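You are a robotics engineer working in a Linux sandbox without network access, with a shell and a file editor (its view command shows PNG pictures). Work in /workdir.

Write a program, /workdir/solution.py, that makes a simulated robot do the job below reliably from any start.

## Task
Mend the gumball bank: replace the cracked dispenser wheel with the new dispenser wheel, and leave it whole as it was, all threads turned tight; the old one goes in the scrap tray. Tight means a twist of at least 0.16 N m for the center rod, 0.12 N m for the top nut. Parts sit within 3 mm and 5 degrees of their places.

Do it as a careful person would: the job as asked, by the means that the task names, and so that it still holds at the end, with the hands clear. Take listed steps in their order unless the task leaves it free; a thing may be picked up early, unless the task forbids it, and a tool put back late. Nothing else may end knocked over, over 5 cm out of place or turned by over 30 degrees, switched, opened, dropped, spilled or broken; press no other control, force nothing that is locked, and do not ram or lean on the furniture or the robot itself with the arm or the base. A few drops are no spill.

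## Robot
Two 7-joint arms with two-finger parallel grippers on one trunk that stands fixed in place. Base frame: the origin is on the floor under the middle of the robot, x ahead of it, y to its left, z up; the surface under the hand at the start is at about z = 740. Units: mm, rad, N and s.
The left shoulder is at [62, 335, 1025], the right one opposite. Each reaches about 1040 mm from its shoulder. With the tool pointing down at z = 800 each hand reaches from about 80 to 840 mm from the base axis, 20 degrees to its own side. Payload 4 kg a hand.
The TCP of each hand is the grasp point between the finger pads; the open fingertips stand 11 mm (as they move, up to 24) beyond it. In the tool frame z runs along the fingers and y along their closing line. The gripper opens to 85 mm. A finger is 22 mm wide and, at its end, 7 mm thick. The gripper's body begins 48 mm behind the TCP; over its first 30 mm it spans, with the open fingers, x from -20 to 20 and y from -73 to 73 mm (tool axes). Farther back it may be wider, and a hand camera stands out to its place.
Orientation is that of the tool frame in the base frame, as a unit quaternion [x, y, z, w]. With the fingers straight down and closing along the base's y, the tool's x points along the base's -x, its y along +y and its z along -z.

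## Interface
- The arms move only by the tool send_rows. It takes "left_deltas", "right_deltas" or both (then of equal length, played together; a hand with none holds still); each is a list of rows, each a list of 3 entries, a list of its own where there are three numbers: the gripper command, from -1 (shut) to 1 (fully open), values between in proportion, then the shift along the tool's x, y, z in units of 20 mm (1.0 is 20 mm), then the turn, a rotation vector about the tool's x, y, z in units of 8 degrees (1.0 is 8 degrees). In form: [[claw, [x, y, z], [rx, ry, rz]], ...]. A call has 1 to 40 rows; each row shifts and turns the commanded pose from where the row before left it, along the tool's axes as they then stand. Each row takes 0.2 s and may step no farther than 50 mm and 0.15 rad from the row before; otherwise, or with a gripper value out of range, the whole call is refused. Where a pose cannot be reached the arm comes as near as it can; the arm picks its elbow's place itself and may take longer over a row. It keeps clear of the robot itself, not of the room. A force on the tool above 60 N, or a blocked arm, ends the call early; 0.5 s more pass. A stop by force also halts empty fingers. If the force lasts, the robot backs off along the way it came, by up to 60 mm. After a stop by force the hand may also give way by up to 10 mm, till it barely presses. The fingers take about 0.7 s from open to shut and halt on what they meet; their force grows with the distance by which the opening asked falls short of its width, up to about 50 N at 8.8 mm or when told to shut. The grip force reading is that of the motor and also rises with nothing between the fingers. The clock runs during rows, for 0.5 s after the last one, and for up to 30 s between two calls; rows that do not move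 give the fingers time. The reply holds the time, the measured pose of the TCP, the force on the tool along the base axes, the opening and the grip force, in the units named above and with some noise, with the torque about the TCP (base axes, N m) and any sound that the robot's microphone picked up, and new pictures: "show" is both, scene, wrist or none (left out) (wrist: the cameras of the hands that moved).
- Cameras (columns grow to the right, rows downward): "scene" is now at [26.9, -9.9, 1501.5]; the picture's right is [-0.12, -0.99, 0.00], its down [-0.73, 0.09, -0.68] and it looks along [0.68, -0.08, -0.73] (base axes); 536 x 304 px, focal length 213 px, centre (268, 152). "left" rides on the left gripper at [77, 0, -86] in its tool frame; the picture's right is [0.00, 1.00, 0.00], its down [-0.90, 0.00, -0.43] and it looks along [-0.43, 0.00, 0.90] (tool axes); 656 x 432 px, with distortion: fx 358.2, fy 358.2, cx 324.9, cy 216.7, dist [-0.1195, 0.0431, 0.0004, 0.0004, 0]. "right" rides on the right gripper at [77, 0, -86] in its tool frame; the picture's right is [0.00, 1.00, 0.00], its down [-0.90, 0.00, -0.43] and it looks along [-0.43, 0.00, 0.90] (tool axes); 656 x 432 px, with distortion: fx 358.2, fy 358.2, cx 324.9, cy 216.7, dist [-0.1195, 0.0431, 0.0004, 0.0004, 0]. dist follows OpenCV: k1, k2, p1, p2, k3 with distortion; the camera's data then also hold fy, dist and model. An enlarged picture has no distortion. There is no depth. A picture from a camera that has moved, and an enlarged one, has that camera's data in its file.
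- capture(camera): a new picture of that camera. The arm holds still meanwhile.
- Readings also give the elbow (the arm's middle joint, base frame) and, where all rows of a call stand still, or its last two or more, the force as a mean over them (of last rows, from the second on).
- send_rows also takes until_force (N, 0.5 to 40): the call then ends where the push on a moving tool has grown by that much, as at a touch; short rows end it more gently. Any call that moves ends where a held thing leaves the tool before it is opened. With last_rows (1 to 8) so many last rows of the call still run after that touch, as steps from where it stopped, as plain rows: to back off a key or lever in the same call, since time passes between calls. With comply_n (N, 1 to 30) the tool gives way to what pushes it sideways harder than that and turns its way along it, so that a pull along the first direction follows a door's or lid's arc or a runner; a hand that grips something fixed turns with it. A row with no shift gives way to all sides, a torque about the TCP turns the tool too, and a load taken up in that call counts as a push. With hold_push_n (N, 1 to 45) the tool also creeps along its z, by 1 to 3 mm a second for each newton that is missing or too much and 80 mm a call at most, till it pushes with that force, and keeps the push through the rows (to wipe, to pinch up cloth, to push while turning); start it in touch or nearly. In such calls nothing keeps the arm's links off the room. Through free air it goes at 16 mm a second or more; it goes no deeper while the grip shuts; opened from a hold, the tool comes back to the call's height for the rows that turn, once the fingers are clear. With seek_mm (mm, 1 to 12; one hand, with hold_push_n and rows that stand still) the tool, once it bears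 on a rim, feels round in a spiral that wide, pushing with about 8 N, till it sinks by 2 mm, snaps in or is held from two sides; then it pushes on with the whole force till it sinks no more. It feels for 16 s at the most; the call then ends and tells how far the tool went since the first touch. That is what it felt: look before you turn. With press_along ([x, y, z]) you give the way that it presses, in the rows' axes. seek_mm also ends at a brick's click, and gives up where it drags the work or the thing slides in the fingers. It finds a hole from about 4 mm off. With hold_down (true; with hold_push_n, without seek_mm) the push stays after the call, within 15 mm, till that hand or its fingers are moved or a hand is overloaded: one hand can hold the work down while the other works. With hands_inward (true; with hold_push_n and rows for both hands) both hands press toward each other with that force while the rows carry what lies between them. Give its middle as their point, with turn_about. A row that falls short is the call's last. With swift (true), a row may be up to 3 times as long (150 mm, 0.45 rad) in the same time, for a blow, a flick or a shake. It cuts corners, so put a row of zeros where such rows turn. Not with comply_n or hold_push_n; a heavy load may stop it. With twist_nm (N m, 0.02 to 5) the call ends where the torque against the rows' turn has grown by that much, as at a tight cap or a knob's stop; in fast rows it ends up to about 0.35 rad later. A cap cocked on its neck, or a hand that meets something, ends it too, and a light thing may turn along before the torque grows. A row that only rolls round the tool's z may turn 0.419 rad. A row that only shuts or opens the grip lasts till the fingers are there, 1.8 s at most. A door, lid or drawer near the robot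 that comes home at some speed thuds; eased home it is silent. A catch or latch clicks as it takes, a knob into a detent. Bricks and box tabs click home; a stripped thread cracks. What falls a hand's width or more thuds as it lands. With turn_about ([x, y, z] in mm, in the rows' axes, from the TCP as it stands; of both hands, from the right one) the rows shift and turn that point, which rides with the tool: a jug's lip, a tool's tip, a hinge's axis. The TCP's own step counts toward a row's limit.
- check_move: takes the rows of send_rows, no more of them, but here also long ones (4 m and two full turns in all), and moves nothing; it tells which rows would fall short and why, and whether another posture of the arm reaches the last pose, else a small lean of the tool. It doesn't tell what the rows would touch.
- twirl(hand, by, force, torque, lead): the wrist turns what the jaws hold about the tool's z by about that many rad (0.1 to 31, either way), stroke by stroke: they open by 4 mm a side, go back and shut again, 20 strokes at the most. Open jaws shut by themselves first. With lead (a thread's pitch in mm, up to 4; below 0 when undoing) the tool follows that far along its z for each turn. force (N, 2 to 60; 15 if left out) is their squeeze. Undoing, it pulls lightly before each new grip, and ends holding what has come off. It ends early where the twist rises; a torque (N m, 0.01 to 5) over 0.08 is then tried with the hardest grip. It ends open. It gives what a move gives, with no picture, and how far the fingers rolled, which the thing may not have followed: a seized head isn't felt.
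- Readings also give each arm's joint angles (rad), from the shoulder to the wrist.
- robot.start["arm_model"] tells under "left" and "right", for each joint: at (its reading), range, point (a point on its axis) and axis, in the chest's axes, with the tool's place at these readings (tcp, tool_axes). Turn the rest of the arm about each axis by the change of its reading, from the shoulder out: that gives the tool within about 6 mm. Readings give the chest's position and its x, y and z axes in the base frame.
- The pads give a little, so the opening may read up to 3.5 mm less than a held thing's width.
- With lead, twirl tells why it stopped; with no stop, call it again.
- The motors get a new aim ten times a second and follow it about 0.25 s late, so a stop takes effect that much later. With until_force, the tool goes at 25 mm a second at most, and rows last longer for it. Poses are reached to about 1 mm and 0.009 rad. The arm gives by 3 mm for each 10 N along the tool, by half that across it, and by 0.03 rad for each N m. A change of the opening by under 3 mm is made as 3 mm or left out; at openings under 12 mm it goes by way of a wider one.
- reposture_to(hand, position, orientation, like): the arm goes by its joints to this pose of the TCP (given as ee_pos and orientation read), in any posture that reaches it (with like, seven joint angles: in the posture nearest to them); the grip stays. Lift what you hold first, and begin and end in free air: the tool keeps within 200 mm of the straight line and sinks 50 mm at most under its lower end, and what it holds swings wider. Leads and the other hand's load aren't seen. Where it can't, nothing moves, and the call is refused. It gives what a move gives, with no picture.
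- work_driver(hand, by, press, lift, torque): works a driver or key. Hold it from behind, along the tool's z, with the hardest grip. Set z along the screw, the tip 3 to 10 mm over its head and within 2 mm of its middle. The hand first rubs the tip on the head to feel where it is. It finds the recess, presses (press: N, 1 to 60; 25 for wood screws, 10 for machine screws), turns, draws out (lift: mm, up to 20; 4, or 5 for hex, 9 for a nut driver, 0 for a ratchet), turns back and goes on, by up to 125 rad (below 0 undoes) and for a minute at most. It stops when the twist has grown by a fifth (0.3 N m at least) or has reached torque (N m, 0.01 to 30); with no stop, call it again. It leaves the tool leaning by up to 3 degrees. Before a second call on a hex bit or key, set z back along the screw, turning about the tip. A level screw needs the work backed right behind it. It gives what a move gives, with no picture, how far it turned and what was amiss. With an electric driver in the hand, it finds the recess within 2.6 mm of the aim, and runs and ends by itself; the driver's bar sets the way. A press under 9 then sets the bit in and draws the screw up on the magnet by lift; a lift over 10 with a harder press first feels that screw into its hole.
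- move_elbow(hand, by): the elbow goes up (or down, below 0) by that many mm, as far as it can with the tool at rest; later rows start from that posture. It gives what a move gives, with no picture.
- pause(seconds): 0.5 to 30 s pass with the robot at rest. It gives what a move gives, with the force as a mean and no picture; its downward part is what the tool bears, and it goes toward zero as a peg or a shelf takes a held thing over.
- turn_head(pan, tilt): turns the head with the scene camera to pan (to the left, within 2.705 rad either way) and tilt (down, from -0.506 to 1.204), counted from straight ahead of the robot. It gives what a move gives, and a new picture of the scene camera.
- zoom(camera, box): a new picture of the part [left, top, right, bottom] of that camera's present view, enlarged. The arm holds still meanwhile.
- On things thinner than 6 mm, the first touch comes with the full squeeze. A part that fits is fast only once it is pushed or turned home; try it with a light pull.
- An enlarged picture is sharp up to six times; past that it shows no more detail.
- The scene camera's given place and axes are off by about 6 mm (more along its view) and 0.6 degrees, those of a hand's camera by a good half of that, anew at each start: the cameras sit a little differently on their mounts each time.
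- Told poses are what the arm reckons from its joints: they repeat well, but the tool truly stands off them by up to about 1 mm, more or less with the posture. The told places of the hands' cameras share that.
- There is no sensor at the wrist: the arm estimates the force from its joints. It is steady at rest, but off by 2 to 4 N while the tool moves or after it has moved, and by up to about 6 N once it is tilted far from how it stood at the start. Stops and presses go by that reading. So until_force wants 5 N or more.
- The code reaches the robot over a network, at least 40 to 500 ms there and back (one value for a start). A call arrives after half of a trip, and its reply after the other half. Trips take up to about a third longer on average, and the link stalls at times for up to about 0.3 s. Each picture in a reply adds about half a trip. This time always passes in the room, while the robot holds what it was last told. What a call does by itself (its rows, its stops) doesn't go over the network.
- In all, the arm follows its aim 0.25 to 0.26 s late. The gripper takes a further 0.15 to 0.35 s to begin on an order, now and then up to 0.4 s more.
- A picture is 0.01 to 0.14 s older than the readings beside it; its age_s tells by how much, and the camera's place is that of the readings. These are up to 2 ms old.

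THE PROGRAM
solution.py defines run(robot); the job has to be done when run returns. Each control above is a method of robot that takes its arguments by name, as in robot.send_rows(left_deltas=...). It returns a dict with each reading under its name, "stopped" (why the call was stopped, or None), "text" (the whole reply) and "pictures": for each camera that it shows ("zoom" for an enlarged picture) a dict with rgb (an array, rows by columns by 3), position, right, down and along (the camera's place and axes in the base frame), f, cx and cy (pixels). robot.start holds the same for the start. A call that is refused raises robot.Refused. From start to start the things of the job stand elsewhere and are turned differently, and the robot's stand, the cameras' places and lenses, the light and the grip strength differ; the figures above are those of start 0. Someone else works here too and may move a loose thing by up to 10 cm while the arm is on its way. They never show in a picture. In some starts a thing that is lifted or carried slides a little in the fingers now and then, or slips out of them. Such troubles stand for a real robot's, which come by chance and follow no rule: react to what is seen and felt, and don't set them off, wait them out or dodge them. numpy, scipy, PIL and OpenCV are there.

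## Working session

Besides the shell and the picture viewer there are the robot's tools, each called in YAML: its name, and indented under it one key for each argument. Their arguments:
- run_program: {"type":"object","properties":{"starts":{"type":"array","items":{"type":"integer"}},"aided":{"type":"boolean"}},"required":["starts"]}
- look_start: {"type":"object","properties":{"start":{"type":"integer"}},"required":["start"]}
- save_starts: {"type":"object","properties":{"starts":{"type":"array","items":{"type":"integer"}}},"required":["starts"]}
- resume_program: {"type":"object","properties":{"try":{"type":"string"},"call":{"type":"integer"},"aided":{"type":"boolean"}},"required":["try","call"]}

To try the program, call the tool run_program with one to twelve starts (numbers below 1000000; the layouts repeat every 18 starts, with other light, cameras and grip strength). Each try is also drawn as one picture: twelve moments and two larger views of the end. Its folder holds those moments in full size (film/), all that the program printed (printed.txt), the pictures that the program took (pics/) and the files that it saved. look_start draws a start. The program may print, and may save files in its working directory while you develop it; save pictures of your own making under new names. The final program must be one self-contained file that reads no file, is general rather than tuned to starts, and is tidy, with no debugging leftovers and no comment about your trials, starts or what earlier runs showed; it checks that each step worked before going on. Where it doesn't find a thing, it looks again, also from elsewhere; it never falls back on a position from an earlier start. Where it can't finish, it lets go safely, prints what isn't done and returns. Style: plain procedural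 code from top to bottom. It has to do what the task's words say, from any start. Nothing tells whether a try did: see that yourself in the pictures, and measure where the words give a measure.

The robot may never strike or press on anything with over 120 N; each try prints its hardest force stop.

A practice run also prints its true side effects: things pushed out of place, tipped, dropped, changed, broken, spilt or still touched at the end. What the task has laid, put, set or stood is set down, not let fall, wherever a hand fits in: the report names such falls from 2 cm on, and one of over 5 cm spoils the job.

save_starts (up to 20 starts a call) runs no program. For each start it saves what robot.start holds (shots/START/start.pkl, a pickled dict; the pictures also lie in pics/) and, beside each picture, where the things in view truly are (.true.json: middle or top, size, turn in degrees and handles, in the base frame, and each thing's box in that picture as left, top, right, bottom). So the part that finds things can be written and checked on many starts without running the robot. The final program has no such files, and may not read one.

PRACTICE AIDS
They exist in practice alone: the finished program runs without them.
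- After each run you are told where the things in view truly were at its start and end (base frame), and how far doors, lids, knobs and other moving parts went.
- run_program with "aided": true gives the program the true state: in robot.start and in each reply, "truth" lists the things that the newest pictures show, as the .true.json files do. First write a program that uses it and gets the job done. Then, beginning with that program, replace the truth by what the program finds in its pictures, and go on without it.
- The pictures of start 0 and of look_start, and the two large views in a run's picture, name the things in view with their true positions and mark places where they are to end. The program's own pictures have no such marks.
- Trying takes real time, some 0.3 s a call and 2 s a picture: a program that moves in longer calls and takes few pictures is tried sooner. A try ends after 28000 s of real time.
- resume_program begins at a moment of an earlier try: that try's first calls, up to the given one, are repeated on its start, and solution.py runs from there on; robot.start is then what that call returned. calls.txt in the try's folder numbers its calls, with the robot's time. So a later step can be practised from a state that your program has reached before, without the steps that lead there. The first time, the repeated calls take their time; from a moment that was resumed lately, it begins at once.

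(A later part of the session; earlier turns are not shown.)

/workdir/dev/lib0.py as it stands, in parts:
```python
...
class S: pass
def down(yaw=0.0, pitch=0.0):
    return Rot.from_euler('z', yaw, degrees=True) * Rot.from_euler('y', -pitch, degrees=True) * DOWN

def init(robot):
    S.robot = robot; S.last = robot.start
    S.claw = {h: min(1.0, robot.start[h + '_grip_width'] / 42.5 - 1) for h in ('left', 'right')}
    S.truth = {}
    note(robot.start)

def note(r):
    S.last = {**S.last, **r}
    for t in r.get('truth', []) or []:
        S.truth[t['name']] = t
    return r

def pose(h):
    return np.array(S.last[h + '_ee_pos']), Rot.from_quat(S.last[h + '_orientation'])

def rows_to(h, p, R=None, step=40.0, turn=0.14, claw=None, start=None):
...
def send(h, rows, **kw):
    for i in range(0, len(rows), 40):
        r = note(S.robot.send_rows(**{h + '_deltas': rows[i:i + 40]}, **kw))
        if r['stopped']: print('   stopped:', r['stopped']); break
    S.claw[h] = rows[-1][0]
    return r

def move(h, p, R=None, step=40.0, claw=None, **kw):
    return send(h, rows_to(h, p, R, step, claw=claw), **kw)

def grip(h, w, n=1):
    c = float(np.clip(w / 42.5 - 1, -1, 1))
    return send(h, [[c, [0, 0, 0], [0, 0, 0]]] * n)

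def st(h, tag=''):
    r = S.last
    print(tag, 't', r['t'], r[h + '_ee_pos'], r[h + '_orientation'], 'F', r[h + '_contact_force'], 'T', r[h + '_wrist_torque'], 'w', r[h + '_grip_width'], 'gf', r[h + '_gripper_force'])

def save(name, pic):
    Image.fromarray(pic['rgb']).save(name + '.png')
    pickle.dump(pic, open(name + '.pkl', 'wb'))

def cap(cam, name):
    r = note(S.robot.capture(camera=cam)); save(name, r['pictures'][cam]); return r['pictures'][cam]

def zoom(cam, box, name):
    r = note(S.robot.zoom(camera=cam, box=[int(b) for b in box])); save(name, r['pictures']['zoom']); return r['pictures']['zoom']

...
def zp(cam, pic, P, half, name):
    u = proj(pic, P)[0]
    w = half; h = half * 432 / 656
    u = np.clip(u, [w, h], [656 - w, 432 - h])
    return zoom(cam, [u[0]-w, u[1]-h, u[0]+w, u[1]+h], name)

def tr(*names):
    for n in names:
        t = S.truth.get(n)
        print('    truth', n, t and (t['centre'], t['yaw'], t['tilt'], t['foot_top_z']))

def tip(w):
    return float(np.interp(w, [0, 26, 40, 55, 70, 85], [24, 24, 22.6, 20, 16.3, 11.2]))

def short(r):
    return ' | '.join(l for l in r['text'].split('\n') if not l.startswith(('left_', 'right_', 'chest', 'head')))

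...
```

View /workdir/pics/m.png

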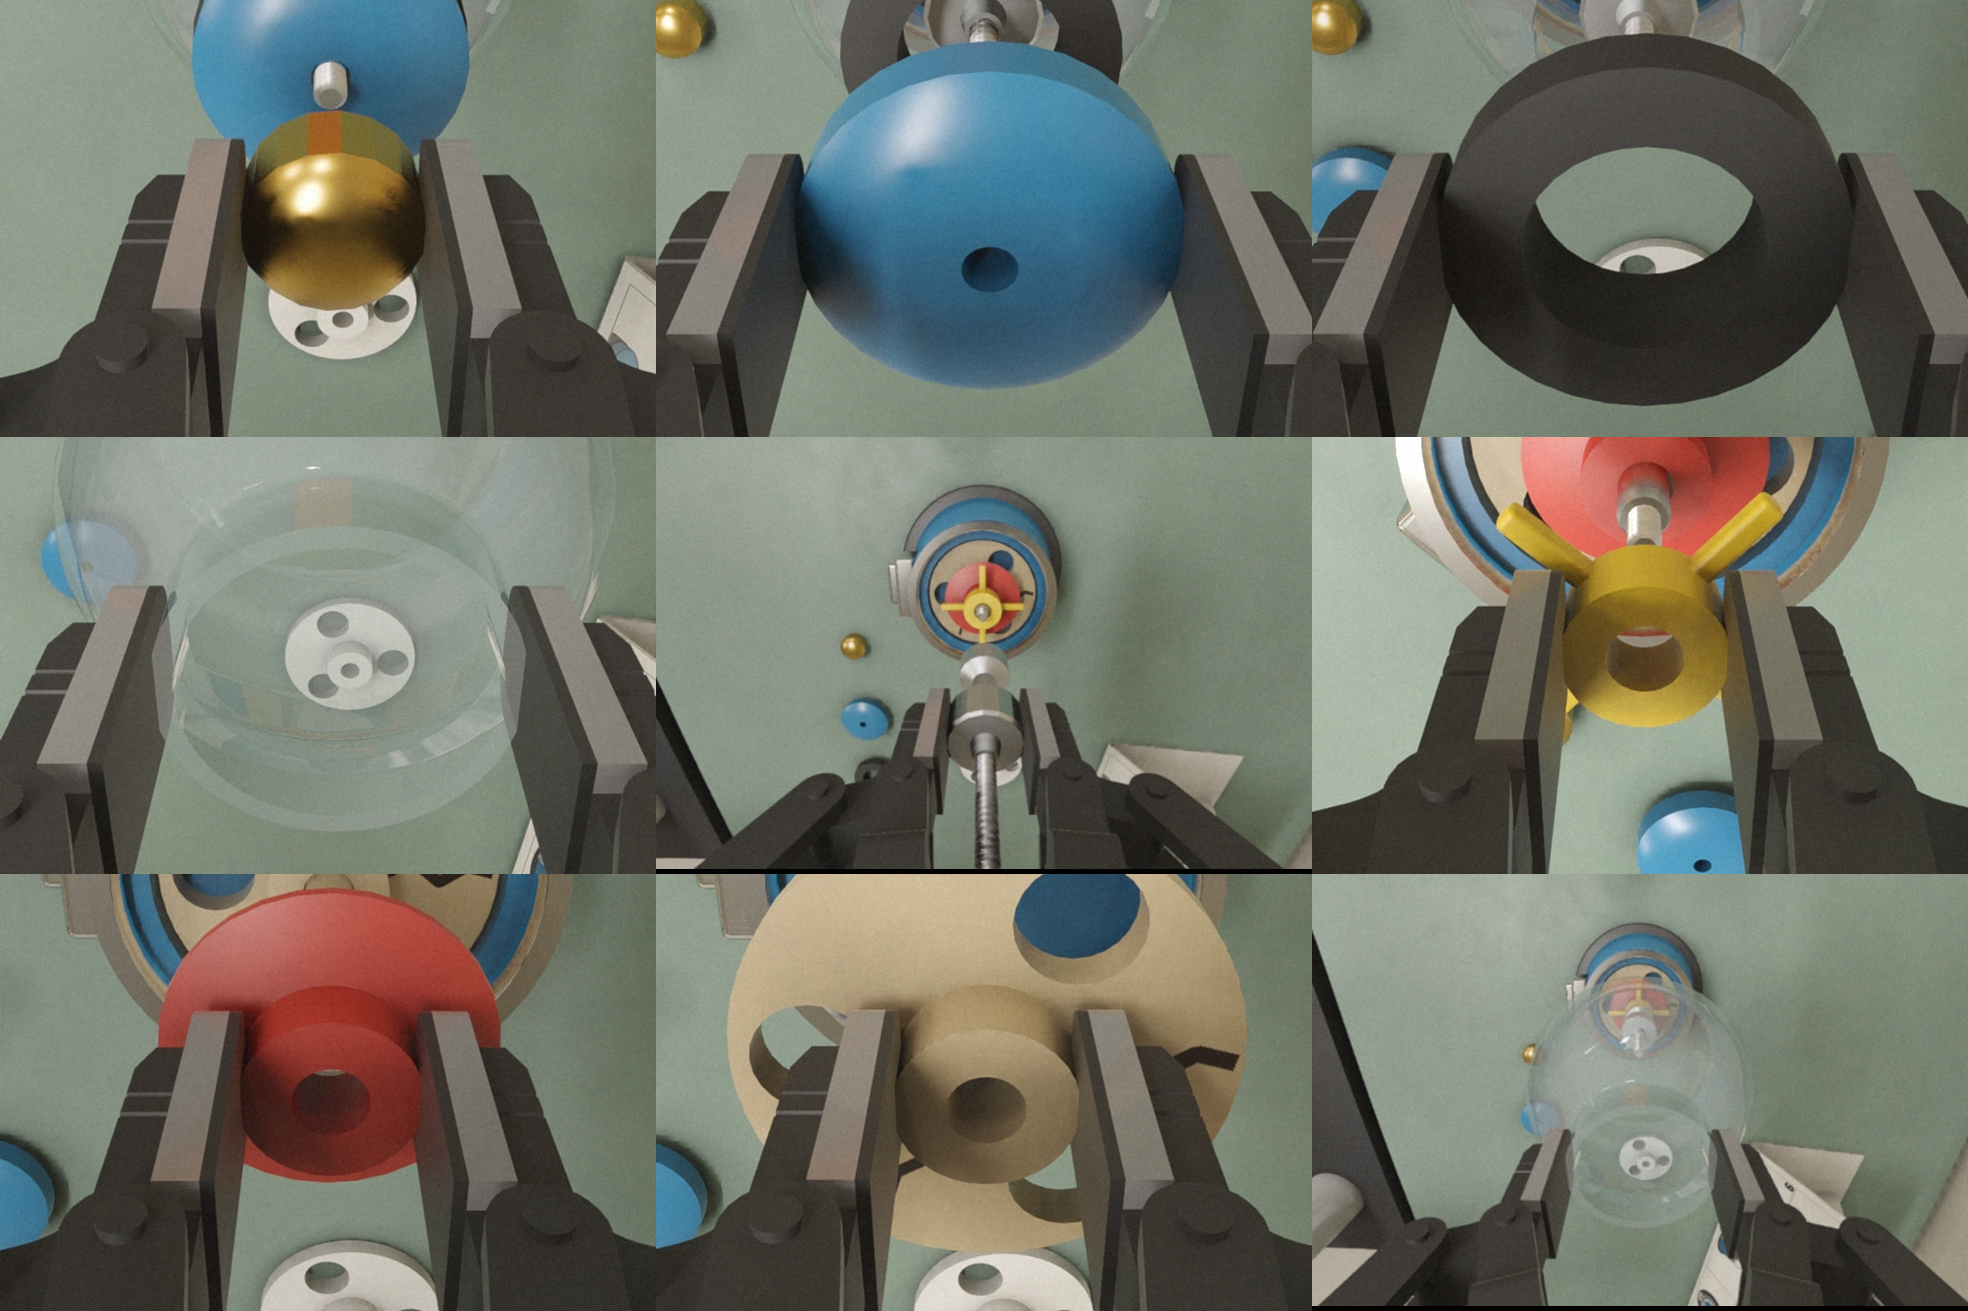

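View /workdir/pics/m2.png

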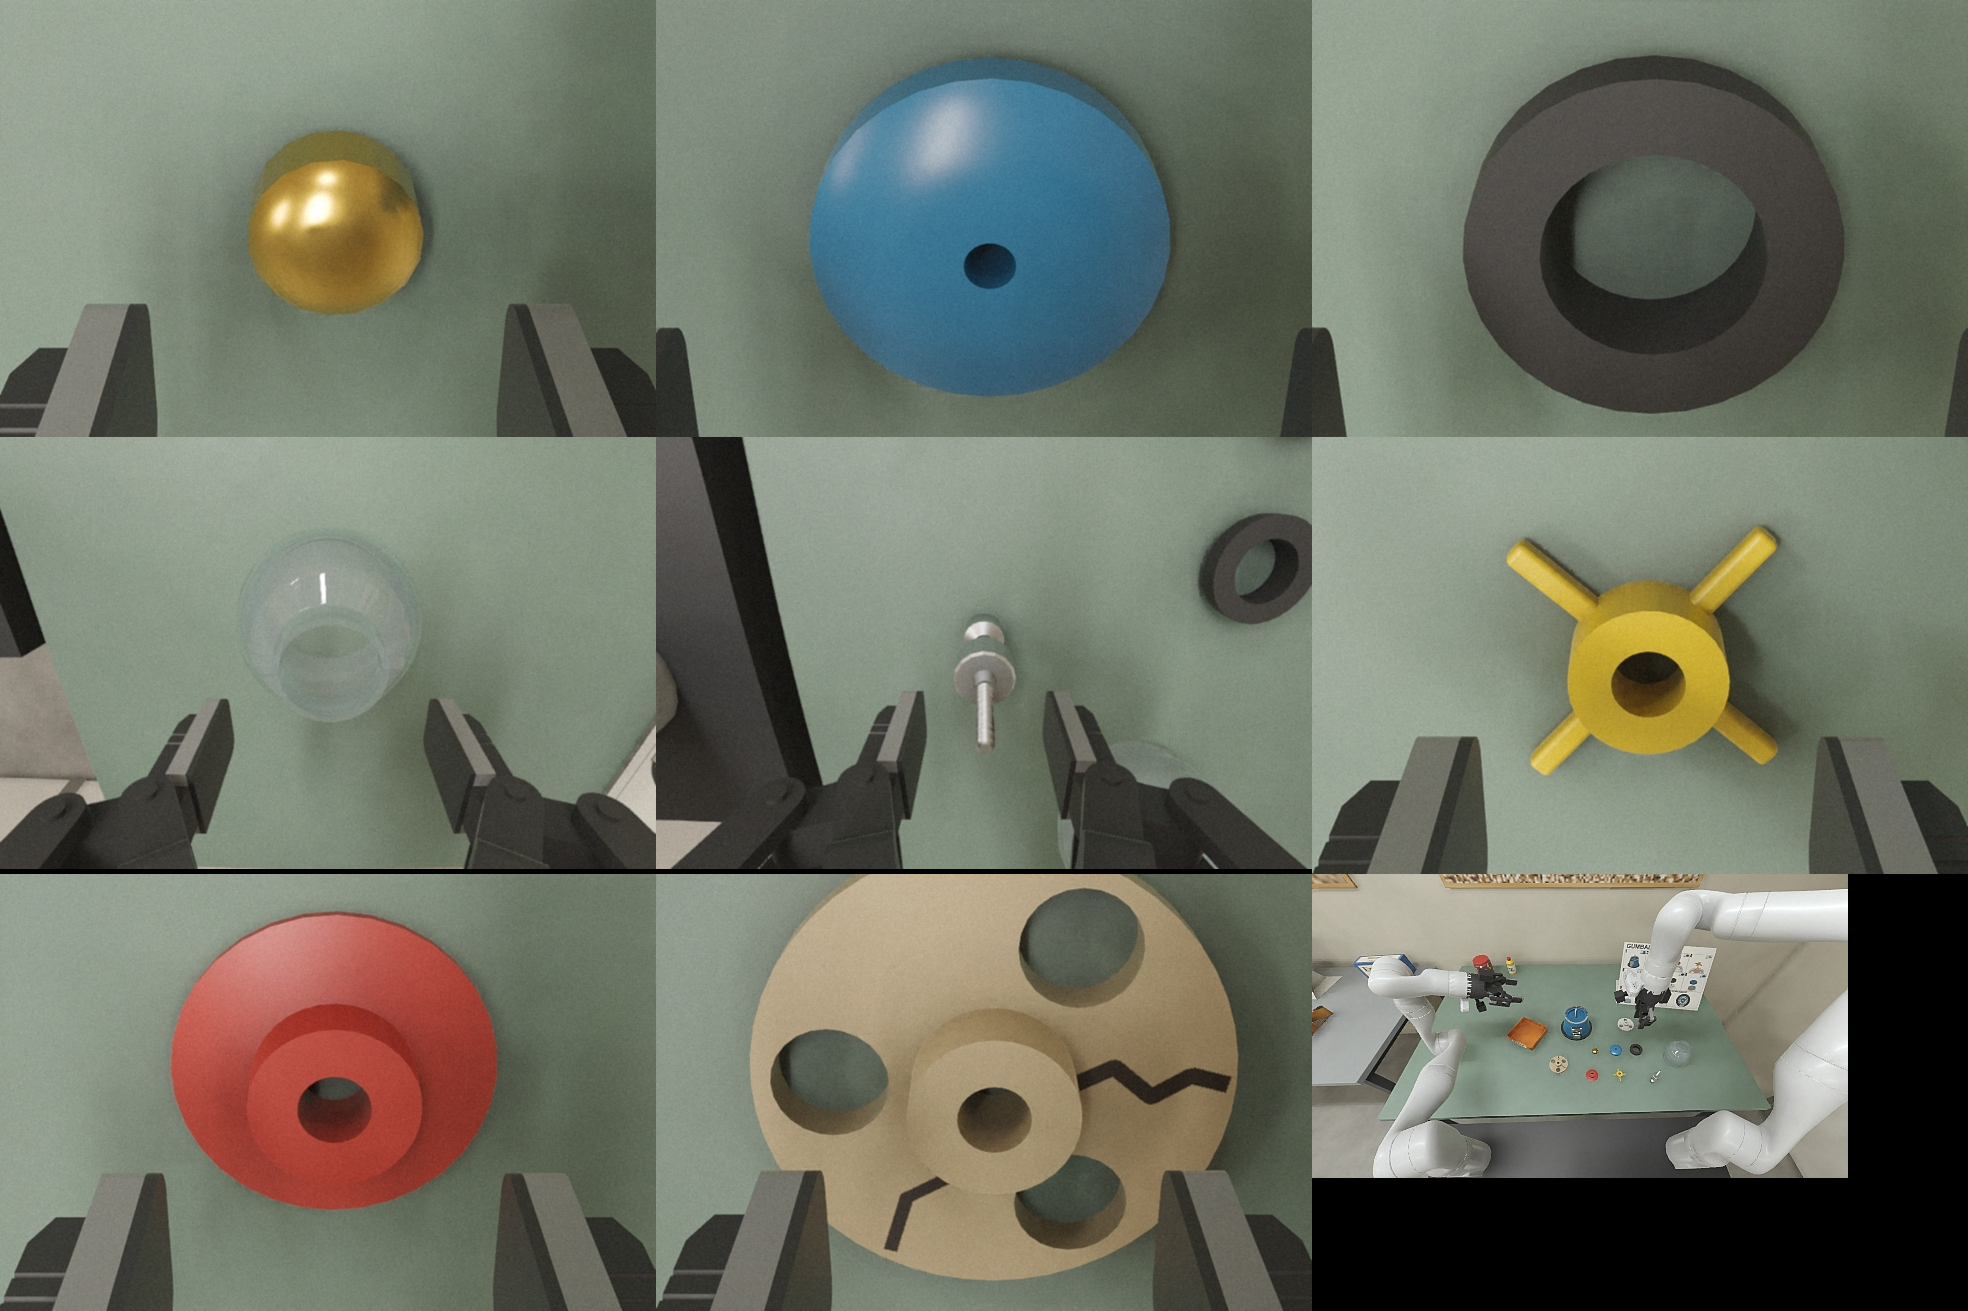

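```bash
cd /workdir && tail -1 runs/008_start1/calls.txt && cat > dev/e7.py <<'EOF'
B = np.array([575., 0])
def at(xy, z): return [xy[0], xy[1], z]
def roll_rows(claw, ang, dz, step=0.41):
    n = int(np.ceil(abs(ang) / step))
    return [[claw, [0, 0, dz / n / 20], [0, 0, np.degrees(ang / n) / 8]]] * n
def j7(h): return S.last[h + '_joint angles'][6]
def side(name, P):
    p = cap('left', name); zp('left', p, P, 90, name + '_z')
h = 'right'
def pick(xy, ztip, w, R, zup, top=900):
    move(h, at(pose(h)[0], max(top, pose(h)[0][2])))
    move(h, at(xy, top), R, claw=min(1, (w + 16) / 42.5 - 1))
    z = 740 + ztip + tip(w)
    move(h, at(xy, z + 15), R)
    move(h, at(xy, z), R)
    grip(h, w - 7); st(h, 'picked')
    move(h, at(xy, zup), R)
    move(h, at(B, zup), R)
    return z - 740

def probe(zstart, zend, R, off):
    move(h, at(B + off, zstart), R); p0 = pose(h)[0]
    r = send(h, rows_to(h, at(B + off, zend), R, step=2), until_force=6)
    print('  probe', off, 'from', np.round(p0[:2] - B, 1), 'end', np.round(pose(h)[0] - at(B, zend), 1), S.last['right_contact_force'])

def release(name, w, zup=960):
    grip(h, w + 14)
    move(h, at(pose(h)[0], zup))
    cap(h, name.split()[-1]); tr(name)

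def run(robot):
    init(robot)
    R = down(-90)
    d = pick((586, -240), 9.5, 26, R, 920)
    for off in ((2.5, 0), (0, 2.5), (1.5, 0), (0, 1.5), (0, -1.5), (0, 1), (0, 0)):
        probe(884 + d, 862 + d, R, np.array(off))
        move(h, at(pose(h)[0], 884 + d), R)
    move(h, at(B + (0, 2.5), 884 + d), R)
    r = send(h, rows_to(h, at(B + (0, 2.5), 860 + d), R, step=2), until_force=6); st(h, 'touch')
    r = send(h, [[S.claw[h], [0, 0, 0], [0, 0, 0]]] * 3, hold_push_n=8, seek_mm=4); print(short(r)); st(h, 'seek')
    r = send(h, rows_to(h, at(pose(h)[0], 818 + d), R, step=4), until_force=8); st(h, f'seat {822 + d}')
    release('new dispenser wheel', 26)
    d = pick((331, -59), 6, 26, R, 920)
    probe(884 + d, 838 + d, R, np.array([0, 0])); release('baffle cone', 26)
    R = down(-135)
    d = pick((330, -171), 4.5, 24, R, 920)
    probe(884 + d, 853 + d, R, np.array([0, 0])); release('stirrer star', 24)
    R = down(-90)
    d = pick((300, -300), 36, 26, R, 960)
    for off in ((2, 0), (0, 2), (0, 1), (0, 0)):
        probe(884 + d, 868 + d, R, np.array(off))
        if off != (0, 0): move(h, at(pose(h)[0], 884 + d), R)
    side('rod0', at(B, 880)); tr('center rod')
    wo, wc = 36 / 42.5 - 1, 20 / 42.5 - 1
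    for k in range(12):
        r = send(h, roll_rows(wc, 2.7 - (-j7(h)) if False else min(5.2, j7(h) + 2.2), 0), hold_push_n=5, twist_nm=0.15); st(h, 'turn'); print(short(r), j7(h))
        cap('left', f'k{k}'); tr('center rod')
        if r['stopped']: break
        z = pose(h)[0][2]
        grip(h, 36); st(h, 'open')
        send(h, roll_rows(wo, j7(h) - 2.7, 0))
        move(h, at(B, z))
        send(h, [[wc, [0, 0, 0], [0, 0, 0]]])
    note(robot.pause(seconds=1)); st(h, 'held')
    grip(h, 36); st(h, 'open')
    send(h, roll_rows(wo, j7(h) - 1.0, 0))
    r = note(robot.twirl(hand=h, by=6, force=30, lead=1.0, torque=0.22)); print(short(r), r['stopped']); st(h)
    cap('left', f'kk'); tr('center rod')
EOF
cat dev/lib0.py dev/e7.py > solution.py
```

```text
337 597.6 s capture
```

resume_program:
  try: "runs/008_start1"
  call: 337
  aided: true

```text
start 1: the program ran to its end; ended at 764 s after 92 calls; force stops 0; side effects: none; picture: runs/009_start1/film.png
truly, at the start (base frame, mm): new dispenser wheel middle [586.0, -240.0, 750.0], turned -37.0 degrees; baffle cone middle [575.0, 0.0, 849.0], turned -90.0 degrees; stirrer star middle [575.0, 0.0, 863.0], turned -90.0 degrees; clear globe middle [575.0, 0.0, 884.0], turned -90.0 degrees; neck collar middle [575.0, 0.0, 937.0], turned -90.0 degrees; domed lid middle [575.0, 0.0, 949.0], turned -90.0 degrees; center rod middle [575.0, 0.0, 918.0], turned -90.0 degrees; top nut middle [575.0, 0.0, 967.0], turned -90.0 degrees; cracked dispenser wheel middle [575.0, 0.0, 832.0], turned -90.0 degrees; scrap top [539.0, 226.0, 744.0], turned -119.0 degrees; scrap tray middle [539.0, 226.0, 755.0], turned -119.0 degrees; gumball bank stand middle [574.0, 0.0, 810.0], turned -90.0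 degrees
truly, at the end (base frame, mm): new dispenser wheel middle [575.0, 0.0, 832.0], turned -37.0 degrees; baffle cone middle [576.0, 0.0, 849.0], turned -91.0 degrees; stirrer star middle [575.0, 0.0, 863.0], turned -87.0 degrees; clear globe middle [401.0, -420.0, 791.0], turned -91.0 degrees; neck collar middle [441.0, -260.0, 748.0], turned -90.0 degrees; domed lid middle [440.0, -171.0, 750.0], turned -90.0 degrees; center rod middle [575.0, 0.0, 923.0], turned 69.0 degrees; top nut middle [441.0, -80.0, 748.0], turned -45.0 degrees; cracked dispenser wheel middle [381.0, 79.0, 750.0], turned -90.0 degrees; scrap top [539.0, 226.0, 744.0], turned -119.0 degrees; gumball bank stand middle [575.0, 0.0, 810.0], turned -90.0 degrees; scrap tray middle [539.0, 226.0, 755.0], turned -119.0 degrees
.8, -300.8, 799.4] [0.71, 0.704, -0.002, 0.001] F [-0.2, -3.1, -0.6] T [0.45, -0.07, 0.03] w 25.6 gf 23.5
   stopped: stopped in row 6 (right hand): the force on the tool changed by as much as was asked; the commanded pose now lies on the row's line, as far along as the tool got
  probe [2 0] from [ 1.2 -0.1] end [ 2.3 -0.2 11.9] [-2.2, -2.3, -0.4]
   stopped: stopped in row 5 (right hand): the force on the tool changed by as much as was asked; the commanded pose now lies on the row's line, as far along as the tool got
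  probe [0 2] from [0.2 1.2] end [ 0.3  1.7 11.8] [-1.6, -0.3, 0.8]
   stopped: stopped in row 5 (right hand): the force on the tool changed by as much as was asked; the commanded pose now lies on the row's line, as far along as the tool got
  probe [0 1] from [-0.2  2.1] end [ 0.1  1.5 11.9] [-1.2, -1.5, 1.5]
   stopped: stopped in row 8 (right hand): the force on the tool changed by as much as was asked; the commanded pose now lies on the row's line, as far along as the tool got
  probe [0 0] from [-0.3 -0.3] end [-0.3 -1.1  7.1] [-0.9, -0.8, 1.5]
    truth center rod ([575.0, 0.0, 924.0], -131.0, 0, [876.0, 973.0])
turn t 725.4 [574.3, 0.7, 934.4] [0.812, -0.584, 0.0, 0.0] F [-4.1, -3.0, 4.0] T [0.27, -0.26, 0.26] w 25.6 gf 23.7
t: 725.4 | right joints allow a turn about the tool's z of: [1.396, -5.411] -1.934
    truth center rod ([575.0, 0.0, 924.0], 67.0, 0, [875.0, 973.0])
open t 727.2 [574.4, 0.8, 934.5] [0.811, -0.585, 0.0, 0.0] F [-1.5, -2.8, 0.2] T [0.38, -0.32, 0.24] w 36.4 gf 0.0
   stopped: stopped in row 2 (right hand): the torque grew by the amount asked; the commanded pose is now the measured one
turn t 735.6 [575.2, -0.2, 934.7] [0.008, 1.0, 0.0, 0.002] F [-2.0, -1.5, 0.2] T [0.33, -0.34, 0.07] w 26.0 gf 23.7
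t: 735.6 | right joints allow a turn about the tool's z of: [5.76, -1.047] | stopped in row 2 (right hand): the torque grew by the amount asked; the commanded pose is now the measured one 2.1
    truth center rod ([575.0, 0.0, 924.0], 52.0, 0, [875.0, 973.0])
held t 737.4 [575.2, -0.2, 934.7] [0.008, 1.0, 0.0, 0.002] F [-1.8, -1.4, -0.3] T [0.35, -0.36, 0.07] w 26.0 gf 23.7
open t 738.4 [575.1, -0.2, 934.7] [0.008, 1.0, 0.0, 0.002] F [-1.8, -1.2, -0.4] T [0.33, -0.35, 0.06] w 36.4 gf 0.0
t: 763.4 | fingers rolled: 6.004 | strokes: 3 None
 t 763.4 [574.6, -0.1, 934.4] [0.915, -0.403, 0.002, 0.001] F [-2.3, -2.5, 0.5] T [0.42, -0.27, 0.11] w 38.4 gf 0.0
    truth center rod ([575.0, 0.0, 923.0], 69.0, 0, [874.0, 972.0])
```

```bash
cd /workdir; cat $(ls -d runs/* | tail -1)/printed.txt | cut -c1-250
```

```text
picked t 604.4 [585.5, -240.0, 773.7] [0.706, 0.708, 0.001, 0.002] F [-0.9, -2.6, 2.1] T [0.5, -0.17, 0.07] w 25.6 gf 30.6
   stopped: stopped in row 11 (right hand): the force on the tool changed by as much as was asked; the commanded pose now lies on the row's line, as far along as the tool got
  probe [2.5 0. ] from [3.  0.9] end [1.5 0.1 6.7] [-3.6, -1.5, 1.8]
   stopped: stopped in row 11 (right hand): the force on the tool changed by as much as was asked; the commanded pose now lies on the row's line, as far along as the tool got
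  probe [0.  2.5] from [-0.6  2. ] end [-0.6  2.4  7.6] [-1.6, -2.4, -0.4]
   stopped: stopped in row 10 (right hand): the force on the tool changed by as much as was asked; the commanded pose now lies on the row's line, as far along as the tool got
  probe [1.5 0. ] from [1.5 0.8] end [1.4 0.4 6.4] [-2.0, -1.1, 3.4]
  probe [0.  1.5] from [0.7 1.8] end [-0.5  0.4  0.8] [-1.1, -4.9, -1.4]
  probe [ 0.  -1.5] from [ 0.4 -2.2] end [ 0.3 -0.9  0.1] [-1.4, -1.1, 0.6]
  probe [0 1] from [0.3 1. ] end [ 0.   0.5 -1. ] [-3.5, -4.6, 0.2]
  probe [0 0] from [ 0.1 -1.1] end [ 0.3  0.4 -0.4] [-0.4, -3.2, 0.7]
   stopped: stopped in row 10 (right hand): the force on the tool changed by as much as was asked; the commanded pose now lies on the row's line, as far along as the tool got
touch t 644.4 [575.2, 2.6, 902.9] [0.706, 0.708, 0.0, 0.001] F [-1.0, -1.3, 0.4] T [0.2, -0.12, 0.2] w 25.6 gf 31.0
   stopped: stopped in row 3 (right hand): it sank and bears again, or is held from two sides; the commanded pose is now the measured one
t: 651.2 | right joints allow a turn about the tool's z of: [4.538, -2.618] | the right tool went since the first touch: [-0.5, -2.5, -47.5] | stopped in row 3 (right hand): it sank and bears again, or is held from two sides; the commanded pose is no
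seek t 651.2 [574.3, 0.1, 855.4] [0.706, 0.708, 0.0, 0.0] F [-1.1, -0.4, 0.6] T [0.24, -0.18, 0.16] w 25.6 gf 30.8
seat 855.5 t 652.0 [574.4, 0.2, 855.4] [0.706, 0.708, 0.0, 0.0] F [-2.2, -1.7, 6.3] T [0.21, -0.09, 0.17] w 25.6 gf 30.7
    truth new dispenser wheel ([575.0, 0.0, 832.0], -37.0, 0, [822.0, 842.0])
picked t 661.9 [331.6, -59.4, 769.6] [0.707, 0.708, -0.001, 0.0] F [-2.2, -1.6, -0.1] T [0.39, -0.37, 0.03] w 26.0 gf 31.3
   stopped: stopped in row 24 (right hand): the force on the tool changed by as much as was asked; the commanded pose now lies on the row's line, as far along as the tool got
  probe [0 0] from [ 0.1 -0.3] end [ 0.5 -0.2  3.7] [-1.1, -2.0, 1.9]
    truth baffle cone ([576.0, 0.0, 849.0], -91.0, 0, [842.0, 857.0])
picked t 682.2 [329.5, -171.6, 767.8] [0.924, 0.382, 0.0, -0.001] F [-0.7, -2.0, 0.0] T [0.4, -0.19, 0.16] w 24.0 gf 31.0
  probe [0 0] from [ 0.6 -0.4] end [ 0.  -0.3  3.6] [-3.0, -3.0, 5.4]
    truth stirrer star ([575.0, 0.0, 863.0], -87.0, 0, [857.0, 868.0])
picked t 701.7 [300.8, -300.8, 799.4] [0.71, 0.704, -0.002, 0.001] F [-0.2, -3.1, -0.6] T [0.45, -0.07, 0.03] w 25.6 gf 23.5
   stopped: stopped in row 6 (right hand): the force on the tool changed by as much as was asked; the commanded pose now lies on the row's line, as far along as the tool got
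  probe [2 0] from [ 1.2 -0.1] end [ 2.3 -0.2 11.9] [-2.2, -2.3, -0.4]
   stopped: stopped in row 5 (right hand): the force on the tool changed by as much as was asked; the commanded pose now lies on the row's line, as far along as the tool got
  probe [0 2] from [0.2 1.2] end [ 0.3  1.7 11.8] [-1.6, -0.3, 0.8]
   stopped: stopped in row 5 (right hand): the force on the tool changed by as much as was asked; the commanded pose now lies on the row's line, as far along as the tool got
  probe [0 1] from [-0.2  2.1] end [ 0.1  1.5 11.9] [-1.2, -1.5, 1.5]
   stopped: stopped in row 8 (right hand): the force on the tool changed by as much as was asked; the commanded pose now lies on the row's line, as far along as the tool got
  probe [0 0] from [-0.3 -0.3] end [-0.3 -1.1  7.1] [-0.9, -0.8, 1.5]
    truth center rod ([575.0, 0.0, 924.0], -131.0, 0, [876.0, 973.0])
turn t 725.4 [574.3, 0.7, 934.4] [0.812, -0.584, 0.0, 0.0] F [-4.1, -3.0, 4.0] T [0.27, -0.26, 0.26] w 25.6 gf 23.7
t: 725.4 | right joints allow a turn about the tool's z of: [1.396, -5.411] -1.934
    truth center rod ([575.0, 0.0, 924.0], 67.0, 0, [875.0, 973.0])
open t 727.2 [574.4, 0.8, 934.5] [0.811, -0.585, 0.0, 0.0] F [-1.5, -2.8, 0.2] T [0.38, -0.32, 0.24] w 36.4 gf 0.0
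   stopped: stopped in row 2 (right hand): the torque grew by the amount asked; the commanded pose is now the measured one
turn t 735.6 [575.2, -0.2, 934.7] [0.008, 1.0, 0.0, 0.002] F [-2.0, -1.5, 0.2] T [0.33, -0.34, 0.07] w 26.0 gf 23.7
t: 735.6 | right joints allow a turn about the tool's z of: [5.76, -1.047] | stopped in row 2 (right hand): the torque grew by the amount asked; the commanded pose is now the measured one 2.1
    truth center rod ([575.0, 0.0, 924.0], 52.0, 0, [875.0, 973.0])
held t 737.4 [575.2, -0.2, 934.7] [0.008, 1.0, 0.0, 0.002] F [-1.8, -1.4, -0.3] T [0.35, -0.36, 0.07] w 26.0 gf 23.7
open t 738.4 [575.1, -0.2, 934.7] [0.008, 1.0, 0.0, 0.002] F [-1.8, -1.2, -0.4] T [0.33, -0.35, 0.06] w 36.4 gf 0.0
t: 763.4 | fingers rolled: 6.004 | strokes: 3 None
 t 763.4 [574.6, -0.1, 934.4] [0.915, -0.403, 0.002, 0.001] F [-2.3, -2.5, 0.5] T [0.42, -0.27, 0.11] w 38.4 gf 0.0
    truth center rod ([575.0, 0.0, 923.0], 69.0, 0, [874.0, 972.0])
```

```bash
cd /workdir && tail -1 runs/009_start1/calls.txt && python3 - <<'EOF'
s=open('dev/e7.py').read()
s=s[:s.index('def run(robot)')]
s+='''
def tz():
    r = note(S.robot.pause(seconds=0.5)); return r['right_wrist_torque'][2]
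def run(robot):
    init(robot)
    for i in range(5):
        r = note(robot.twirl(hand=h, by=31, force=30, lead=1.0, torque=0.22)); print(r['text'].split('head pan')[1], r['stopped'], [k for k in r if not k.startswith(('left', 'right_'))]); st(h)
        cap('left', f'kk'); tr('center rod')
        if r['stopped']: break
    side('tight', at(B, 880))
    send(h, roll_rows(S.claw[h], j7(h) - 1.0, 0))
    for w, n in ((22, 5), (19, 5), (0, 6)):
      for i in range(n):
        grip(h, w); a = tz(); y0 = pose(h)[1]
        send(h, roll_rows(S.claw[h], 0.08, 0, 0.04)); b = tz(); gf = S.last['right_gripper_force']; y1 = pose(h)[1]
        snd = short(S.last)[-100:]
        grip(h, 36); c = tz()
        cap('left', 'x')
        print(w, 'gf', gf, 'before', a, 'held', b, 'open', c, 'diff', round(b - c, 2), 'turn', np.round((y0.inv() * y1).as_rotvec()[2], 3), S.truth['center rod']['yaw'], S.truth['center rod']['centre'], S.truth['gumball bank stand']['yaw'])
'''
open('dev/e8.py','w').write(s)
EOF
cat dev/lib0.py dev/e8.py > solution.py
```

```text
429 763.5 s capture
```

resume_program:
  try: "runs/009_start1"
  call: 429
  aided: true

```text
start 1: the program ran to its end; ended at 1028 s after 121 calls; force stops 0; side effects: none; picture: runs/010_start1/film.png
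truly, at the start (base frame, mm): new dispenser wheel middle [586.0, -240.0, 750.0], turned -37.0 degrees; baffle cone middle [575.0, 0.0, 849.0], turned -90.0 degrees; stirrer star middle [575.0, 0.0, 863.0], turned -90.0 degrees; clear globe middle [575.0, 0.0, 884.0], turned -90.0 degrees; neck collar middle [575.0, 0.0, 937.0], turned -90.0 degrees; domed lid middle [575.0, 0.0, 949.0], turned -90.0 degrees; center rod middle [575.0, 0.0, 918.0], turned -90.0 degrees; top nut middle [575.0, 0.0, 967.0], turned -90.0 degrees; cracked dispenser wheel middle [575.0, 0.0, 832.0], turned -90.0 degrees; scrap top [539.0, 226.0, 744.0], turned -119.0 degrees; scrap tray middle [539.0, 226.0, 755.0], turned -119.0 degrees; gumball bank stand middle [574.0, 0.0, 810.0], turned -90.0 degrees
truly, at the end (base frame, mm): new dispenser wheel middle [575.0, 0.0, 832.0], turned -37.0 degrees; baffle cone middle [575.0, 0.0, 849.0], turned -91.0 degrees; stirrer star middle [575.0, 0.0, 863.0], turned -87.0 degrees; clear globe middle [401.0, -420.0, 791.0], turned -91.0 degrees; neck collar middle [441.0, -260.0, 748.0], turned -90.0 degrees; domed lid middle [440.0, -171.0, 750.0], turned -90.0 degrees; center rod middle [575.0, 0.0, 918.0], turned -132.0 degrees; top nut middle [441.0, -80.0, 748.0], turned -45.0 degrees; cracked dispenser wheel middle [381.0, 79.0, 750.0], turned -90.0 degrees; scrap top [539.0, 226.0, 744.0], turned -119.0 degrees; gumball bank stand middle [575.0, 0.0, 810.0], turned -90.0 degrees; scrap tray middle [539.0, 226.0, 755.0], turned -119.0 degrees
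0.45, -0.39, 0.17] w 38.4 gf 0.1
    truth center rod ([575.0, 0.0, 921.0], -31.0, 0, [872.0, 969.0])
, tilt: [-0.033, 0.915]
fingers rolled: 12.392
strokes: 5 None ['stopped', 'text', 't', 'chest position', 'chest axes', 'head pan, tilt', 'fingers rolled', 'strokes', 'truth', 'pictures']
 t 887.9 [575.0, -0.1, 930.7] [-0.356, 0.935, 0.003, -0.006] F [-1.3, -2.2, -0.3] T [0.39, -0.13, 0.06] w 38.4 gf 0.1
    truth center rod ([575.0, 0.0, 919.0], -21.0, 0, [870.0, 968.0])
, tilt: [-0.033, 0.915]
fingers rolled: 1.676
strokes: 3
stopped: the twist at the wrist rose to the torque asked for the twist at the wrist rose to the torque asked for ['stopped', 'text', 't', 'chest position', 'chest axes', 'head pan, tilt', 'fingers rolled', 'strokes', 'truth', 'pictures']
 t 913.9 [574.6, -0.1, 930.6] [1.0, -0.028, -0.01, -0.003] F [-2.1, -1.3, 0.8] T [0.21, -0.32, 0.09] w 38.4 gf 0.0
    truth center rod ([575.0, 0.0, 918.0], -127.0, 0, [870.0, 967.0])
22 gf 17.8 before 0.14 held 0.29 open 0.08 diff 0.21 turn 0.076 -127.0 [575.0, 0.0, 918.0] -90.0
22 gf 18.7 before 0.08 held 0.31 open 0.13 diff 0.18 turn 0.072 -127.0 [575.0, 0.0, 918.0] -90.0
22 gf 19.0 before 0.01 held 0.26 open 0.04 diff 0.22 turn 0.067 -127.0 [575.0, 0.0, 918.0] -90.0
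22 gf 18.9 before 0.0 held 0.23 open -0.09 diff 0.32 turn 0.082 -127.0 [575.0, 0.0, 918.0] -90.0
22 gf 19.5 before -0.03 held 0.25 open 0.16 diff 0.09 turn 0.077 -127.0 [575.0, 0.0, 918.0] -90.0
19 gf 27.5 before 0.12 held 0.41 open 0.09 diff 0.32 turn 0.075 -127.0 [575.0, 0.0, 918.0] -90.0
19 gf 27.0 before 0.04 held 0.34 open 0.04 diff 0.3 turn 0.064 -130.0 [575.0, 0.0, 918.0] -90.0
19 gf 31.2 before 0.03 held 0.44 open 0.07 diff 0.37 turn 0.068 -132.0 [575.0, 0.0, 918.0] -90.0
19 gf 27.3 before 0.05 held 0.33 open 0.02 diff 0.31 turn 0.071 -132.0 [575.0, 0.0, 918.0] -90.0
19 gf 27.6 before 0.02 held 0.22 open 0.09 diff 0.13 turn 0.074 -132.0 [575.0, 0.0, 918.0] -90.0
0 gf 39.9 before 0.08 held 0.5 open 0.17 diff 0.33 turn 0.068 -132.0 [575.0, 0.0, 918.0] -90.0
0 gf 40.3 before 0.2 held 0.62 open 0.11 diff 0.51 turn 0.061 -132.0 [575.0, 0.0, 918.0] -90.0
0 gf 39.5 before 0.07 held 0.5 open 0.11 diff 0.39 turn 0.065 -132.0 [575.0, 0.0, 918.0] -90.0
0 gf 39.6 before 0.09 held 0.35 open 0.04 diff 0.31 turn 0.072 -132.0 [575.0, 0.0, 918.0] -90.0
0 gf 40.2 before 0.06 held 0.48 open 0.12 diff 0.36 turn 0.071 -132.0 [575.0, 0.0, 918.0] -90.0
0 gf 40.0 before 0.11 held 0.49 open 0.06 diff 0.43 turn 0.065 -132.0 [575.0, 0.0, 918.0] -90.0
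```

```bash
cd /workdir; cat $(ls -d runs/* | tail -1)/printed.txt | cut -c1-450
```

```text
, tilt: [-0.033, 0.915]
fingers rolled: 14.312
strokes: 6 None ['stopped', 'text', 't', 'chest position', 'chest axes', 'head pan, tilt', 'fingers rolled', 'strokes', 'truth', 'pictures']
 t 827.1 [574.9, -0.1, 932.0] [-0.274, 0.962, -0.003, -0.006] F [-1.5, -3.0, 0.2] T [0.45, -0.39, 0.17] w 38.4 gf 0.1
    truth center rod ([575.0, 0.0, 921.0], -31.0, 0, [872.0, 969.0])
, tilt: [-0.033, 0.915]
fingers rolled: 12.392
strokes: 5 None ['stopped', 'text', 't', 'chest position', 'chest axes', 'head pan, tilt', 'fingers rolled', 'strokes', 'truth', 'pictures']
 t 887.9 [575.0, -0.1, 930.7] [-0.356, 0.935, 0.003, -0.006] F [-1.3, -2.2, -0.3] T [0.39, -0.13, 0.06] w 38.4 gf 0.1
    truth center rod ([575.0, 0.0, 919.0], -21.0, 0, [870.0, 968.0])
, tilt: [-0.033, 0.915]
fingers rolled: 1.676
strokes: 3
stopped: the twist at the wrist rose to the torque asked for the twist at the wrist rose to the torque asked for ['stopped', 'text', 't', 'chest position', 'chest axes', 'head pan, tilt', 'fingers rolled', 'strokes', 'truth', 'pictures']
 t 913.9 [574.6, -0.1, 930.6] [1.0, -0.028, -0.01, -0.003] F [-2.1, -1.3, 0.8] T [0.21, -0.32, 0.09] w 38.4 gf 0.0
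    truth center rod ([575.0, 0.0, 918.0], -127.0, 0, [870.0, 967.0])
22 gf 17.8 before 0.14 held 0.29 open 0.08 diff 0.21 turn 0.076 -127.0 [575.0, 0.0, 918.0] -90.0
22 gf 18.7 before 0.08 held 0.31 open 0.13 diff 0.18 turn 0.072 -127.0 [575.0, 0.0, 918.0] -90.0
22 gf 19.0 before 0.01 held 0.26 open 0.04 diff 0.22 turn 0.067 -127.0 [575.0, 0.0, 918.0] -90.0
22 gf 18.9 before 0.0 held 0.23 open -0.09 diff 0.32 turn 0.082 -127.0 [575.0, 0.0, 918.0] -90.0
22 gf 19.5 before -0.03 held 0.25 open 0.16 diff 0.09 turn 0.077 -127.0 [575.0, 0.0, 918.0] -90.0
19 gf 27.5 before 0.12 held 0.41 open 0.09 diff 0.32 turn 0.075 -127.0 [575.0, 0.0, 918.0] -90.0
19 gf 27.0 before 0.04 held 0.34 open 0.04 diff 0.3 turn 0.064 -130.0 [575.0, 0.0, 918.0] -90.0
19 gf 31.2 before 0.03 held 0.44 open 0.07 diff 0.37 turn 0.068 -132.0 [575.0, 0.0, 918.0] -90.0
19 gf 27.3 before 0.05 held 0.33 open 0.02 diff 0.31 turn 0.071 -132.0 [575.0, 0.0, 918.0] -90.0
19 gf 27.6 before 0.02 held 0.22 open 0.09 diff 0.13 turn 0.074 -132.0 [575.0, 0.0, 918.0] -90.0
0 gf 39.9 before 0.08 held 0.5 open 0.17 diff 0.33 turn 0.068 -132.0 [575.0, 0.0, 918.0] -90.0
0 gf 40.3 before 0.2 held 0.62 open 0.11 diff 0.51 turn 0.061 -132.0 [575.0, 0.0, 918.0] -90.0
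0 gf 39.5 before 0.07 held 0.5 open 0.11 diff 0.39 turn 0.065 -132.0 [575.0, 0.0, 918.0] -90.0
0 gf 39.6 before 0.09 held 0.35 open 0.04 diff 0.31 turn 0.072 -132.0 [575.0, 0.0, 918.0] -90.0
0 gf 40.2 before 0.06 held 0.48 open 0.12 diff 0.36 turn 0.071 -132.0 [575.0, 0.0, 918.0] -90.0
0 gf 40.0 before 0.11 held 0.49 open 0.06 diff 0.43 turn 0.065 -132.0 [575.0, 0.0, 918.0] -90.0
```

```bash
cd /workdir && cat > dev/e9.py <<'EOF'
def at(xy, z): return [xy[0], xy[1], z]
h = 'right'
def both(targets):
    rows = {k: rows_to(k, p, R, step=45) for k, (p, R) in targets.items()}
    n = max(len(r) for r in rows.values())
    for k in rows: rows[k] += [[S.claw[k], [0, 0, 0], [0, 0, 0]]] * (n - len(rows[k]))
    return note(S.robot.send_rows(**{k + '_deltas': r for k, r in rows.items()}))
def zt(P, half, name):
    p, R = pose(h)
    base = S.robot.start['pictures'][h]
    p0, R0 = np.array(S.robot.start[h + '_ee_pos']), Rot.from_quat(S.robot.start[h + '_orientation'])
    Q = R0.apply(R.inv().apply(np.array(P) - p)) + p0
    pic = zp(h, base, Q, half, name)
    pic['tcp'] = S.last[h + '_ee_pos']; pic['quat'] = S.last[h + '_orientation']; pic['w'] = S.last[h + '_grip_width']; pic['truth'] = dict(S.truth)
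    pickle.dump(pic, open(name + '.pkl', 'wb'))
def run(robot):
    init(robot)
    B = np.array(S.truth['top nut']['centre'][:2]) if 'top nut' in S.truth else np.array(S.truth['baffle cone']['centre'][:2])
    both({'left': ([280, 450, 1120], down(90)), 'right': ([280, -450, 1120], down(-90))})
    print(S.last['left_joint angles'], S.last['right_joint angles'], S.last['left_elbow'], S.last['right_elbow'])
    r = note(robot.turn_head(pan=0, tilt=0.95)); save('scene', r['pictures']['scene'])
    zoom('scene', [100, 60, 436, 250], 'scene_z')
    pickle.dump(S.truth, open('truth.pkl', 'wb'))
    for i, yaw in enumerate((-30, -120, -210, -290)):
        move(h, at(B, 1012), down(yaw)); st(h, 'cal'); print(S.last['right_joint angles'])
        zt(at(B, 955), 110, f'cal{i}')
    move(h, at(B, 1012), down(-190))
    R = down(-90)
    for i, d in enumerate(((-50, 0, 0), (0, -60, 0), (-50, -40, 70))):
        move(h, np.array(at(B, 1012)) + d, R); zt(at(B, 955), 110, f'cal{i + 4}')
    move(h, at(B, 1012), R); cap(h, 'bank')
    grip(h, 0)
    move(h, at(B, 1005), R)
    move(h, at(B, 992), R, step=1.5, until_force=5); st(h, 'touch')
    move(h, at(B, 1012), R)
    W = np.array(S.truth['new dispenser wheel']['centre'][:2])
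    for k in range(3):
        move(h, at(W, max(pose(h)[0][2], 900)), R, claw=0.2)
        move(h, at(W, 815), R)
        zt(at(W, 750), 140, f'w{k}'); tr('new dispenser wheel')
        W2 = np.array(S.truth['new dispenser wheel']['centre'][:2])
        if np.linalg.norm(W2 - W) > 2:
            print('MOVED', W, W2); W = W2; move(h, at(W, 815), R)
        move(h, at(W, 773.5), R); grip(h, 17); st(h, 'grip')
        zt(at(W, 750), 150, f'g{k}'); tr('new dispenser wheel')
        move(h, at(W, 900), R, step=20); st(h, 'up')
        zt(at(W, 877), 150, f'h{k}'); tr('new dispenser wheel')
        W = np.array([(330, -200), (380, -380), (330, -100)][k], float)
        move(h, at(W, 900), R, step=25); st(h, 'carried')
        zt(at(W, 877), 150, f'i{k}'); tr('new dispenser wheel')
        if S.last['right_grip_width'] < 22:
            print('LOST'); cap('scene', 'lost'); tr('new dispenser wheel'); return
        move(h, at(W, 785), R)
        move(h, at(W, 765), R, step=2, until_force=6); st(h, 'down'); grip(h, 50)
        move(h, at(W, 900), R)
        move(h, at(B + (-150, -100), 1000), R)
EOF
cat dev/lib0.py dev/e9.py > solution.py
```

```text
(no output)
```

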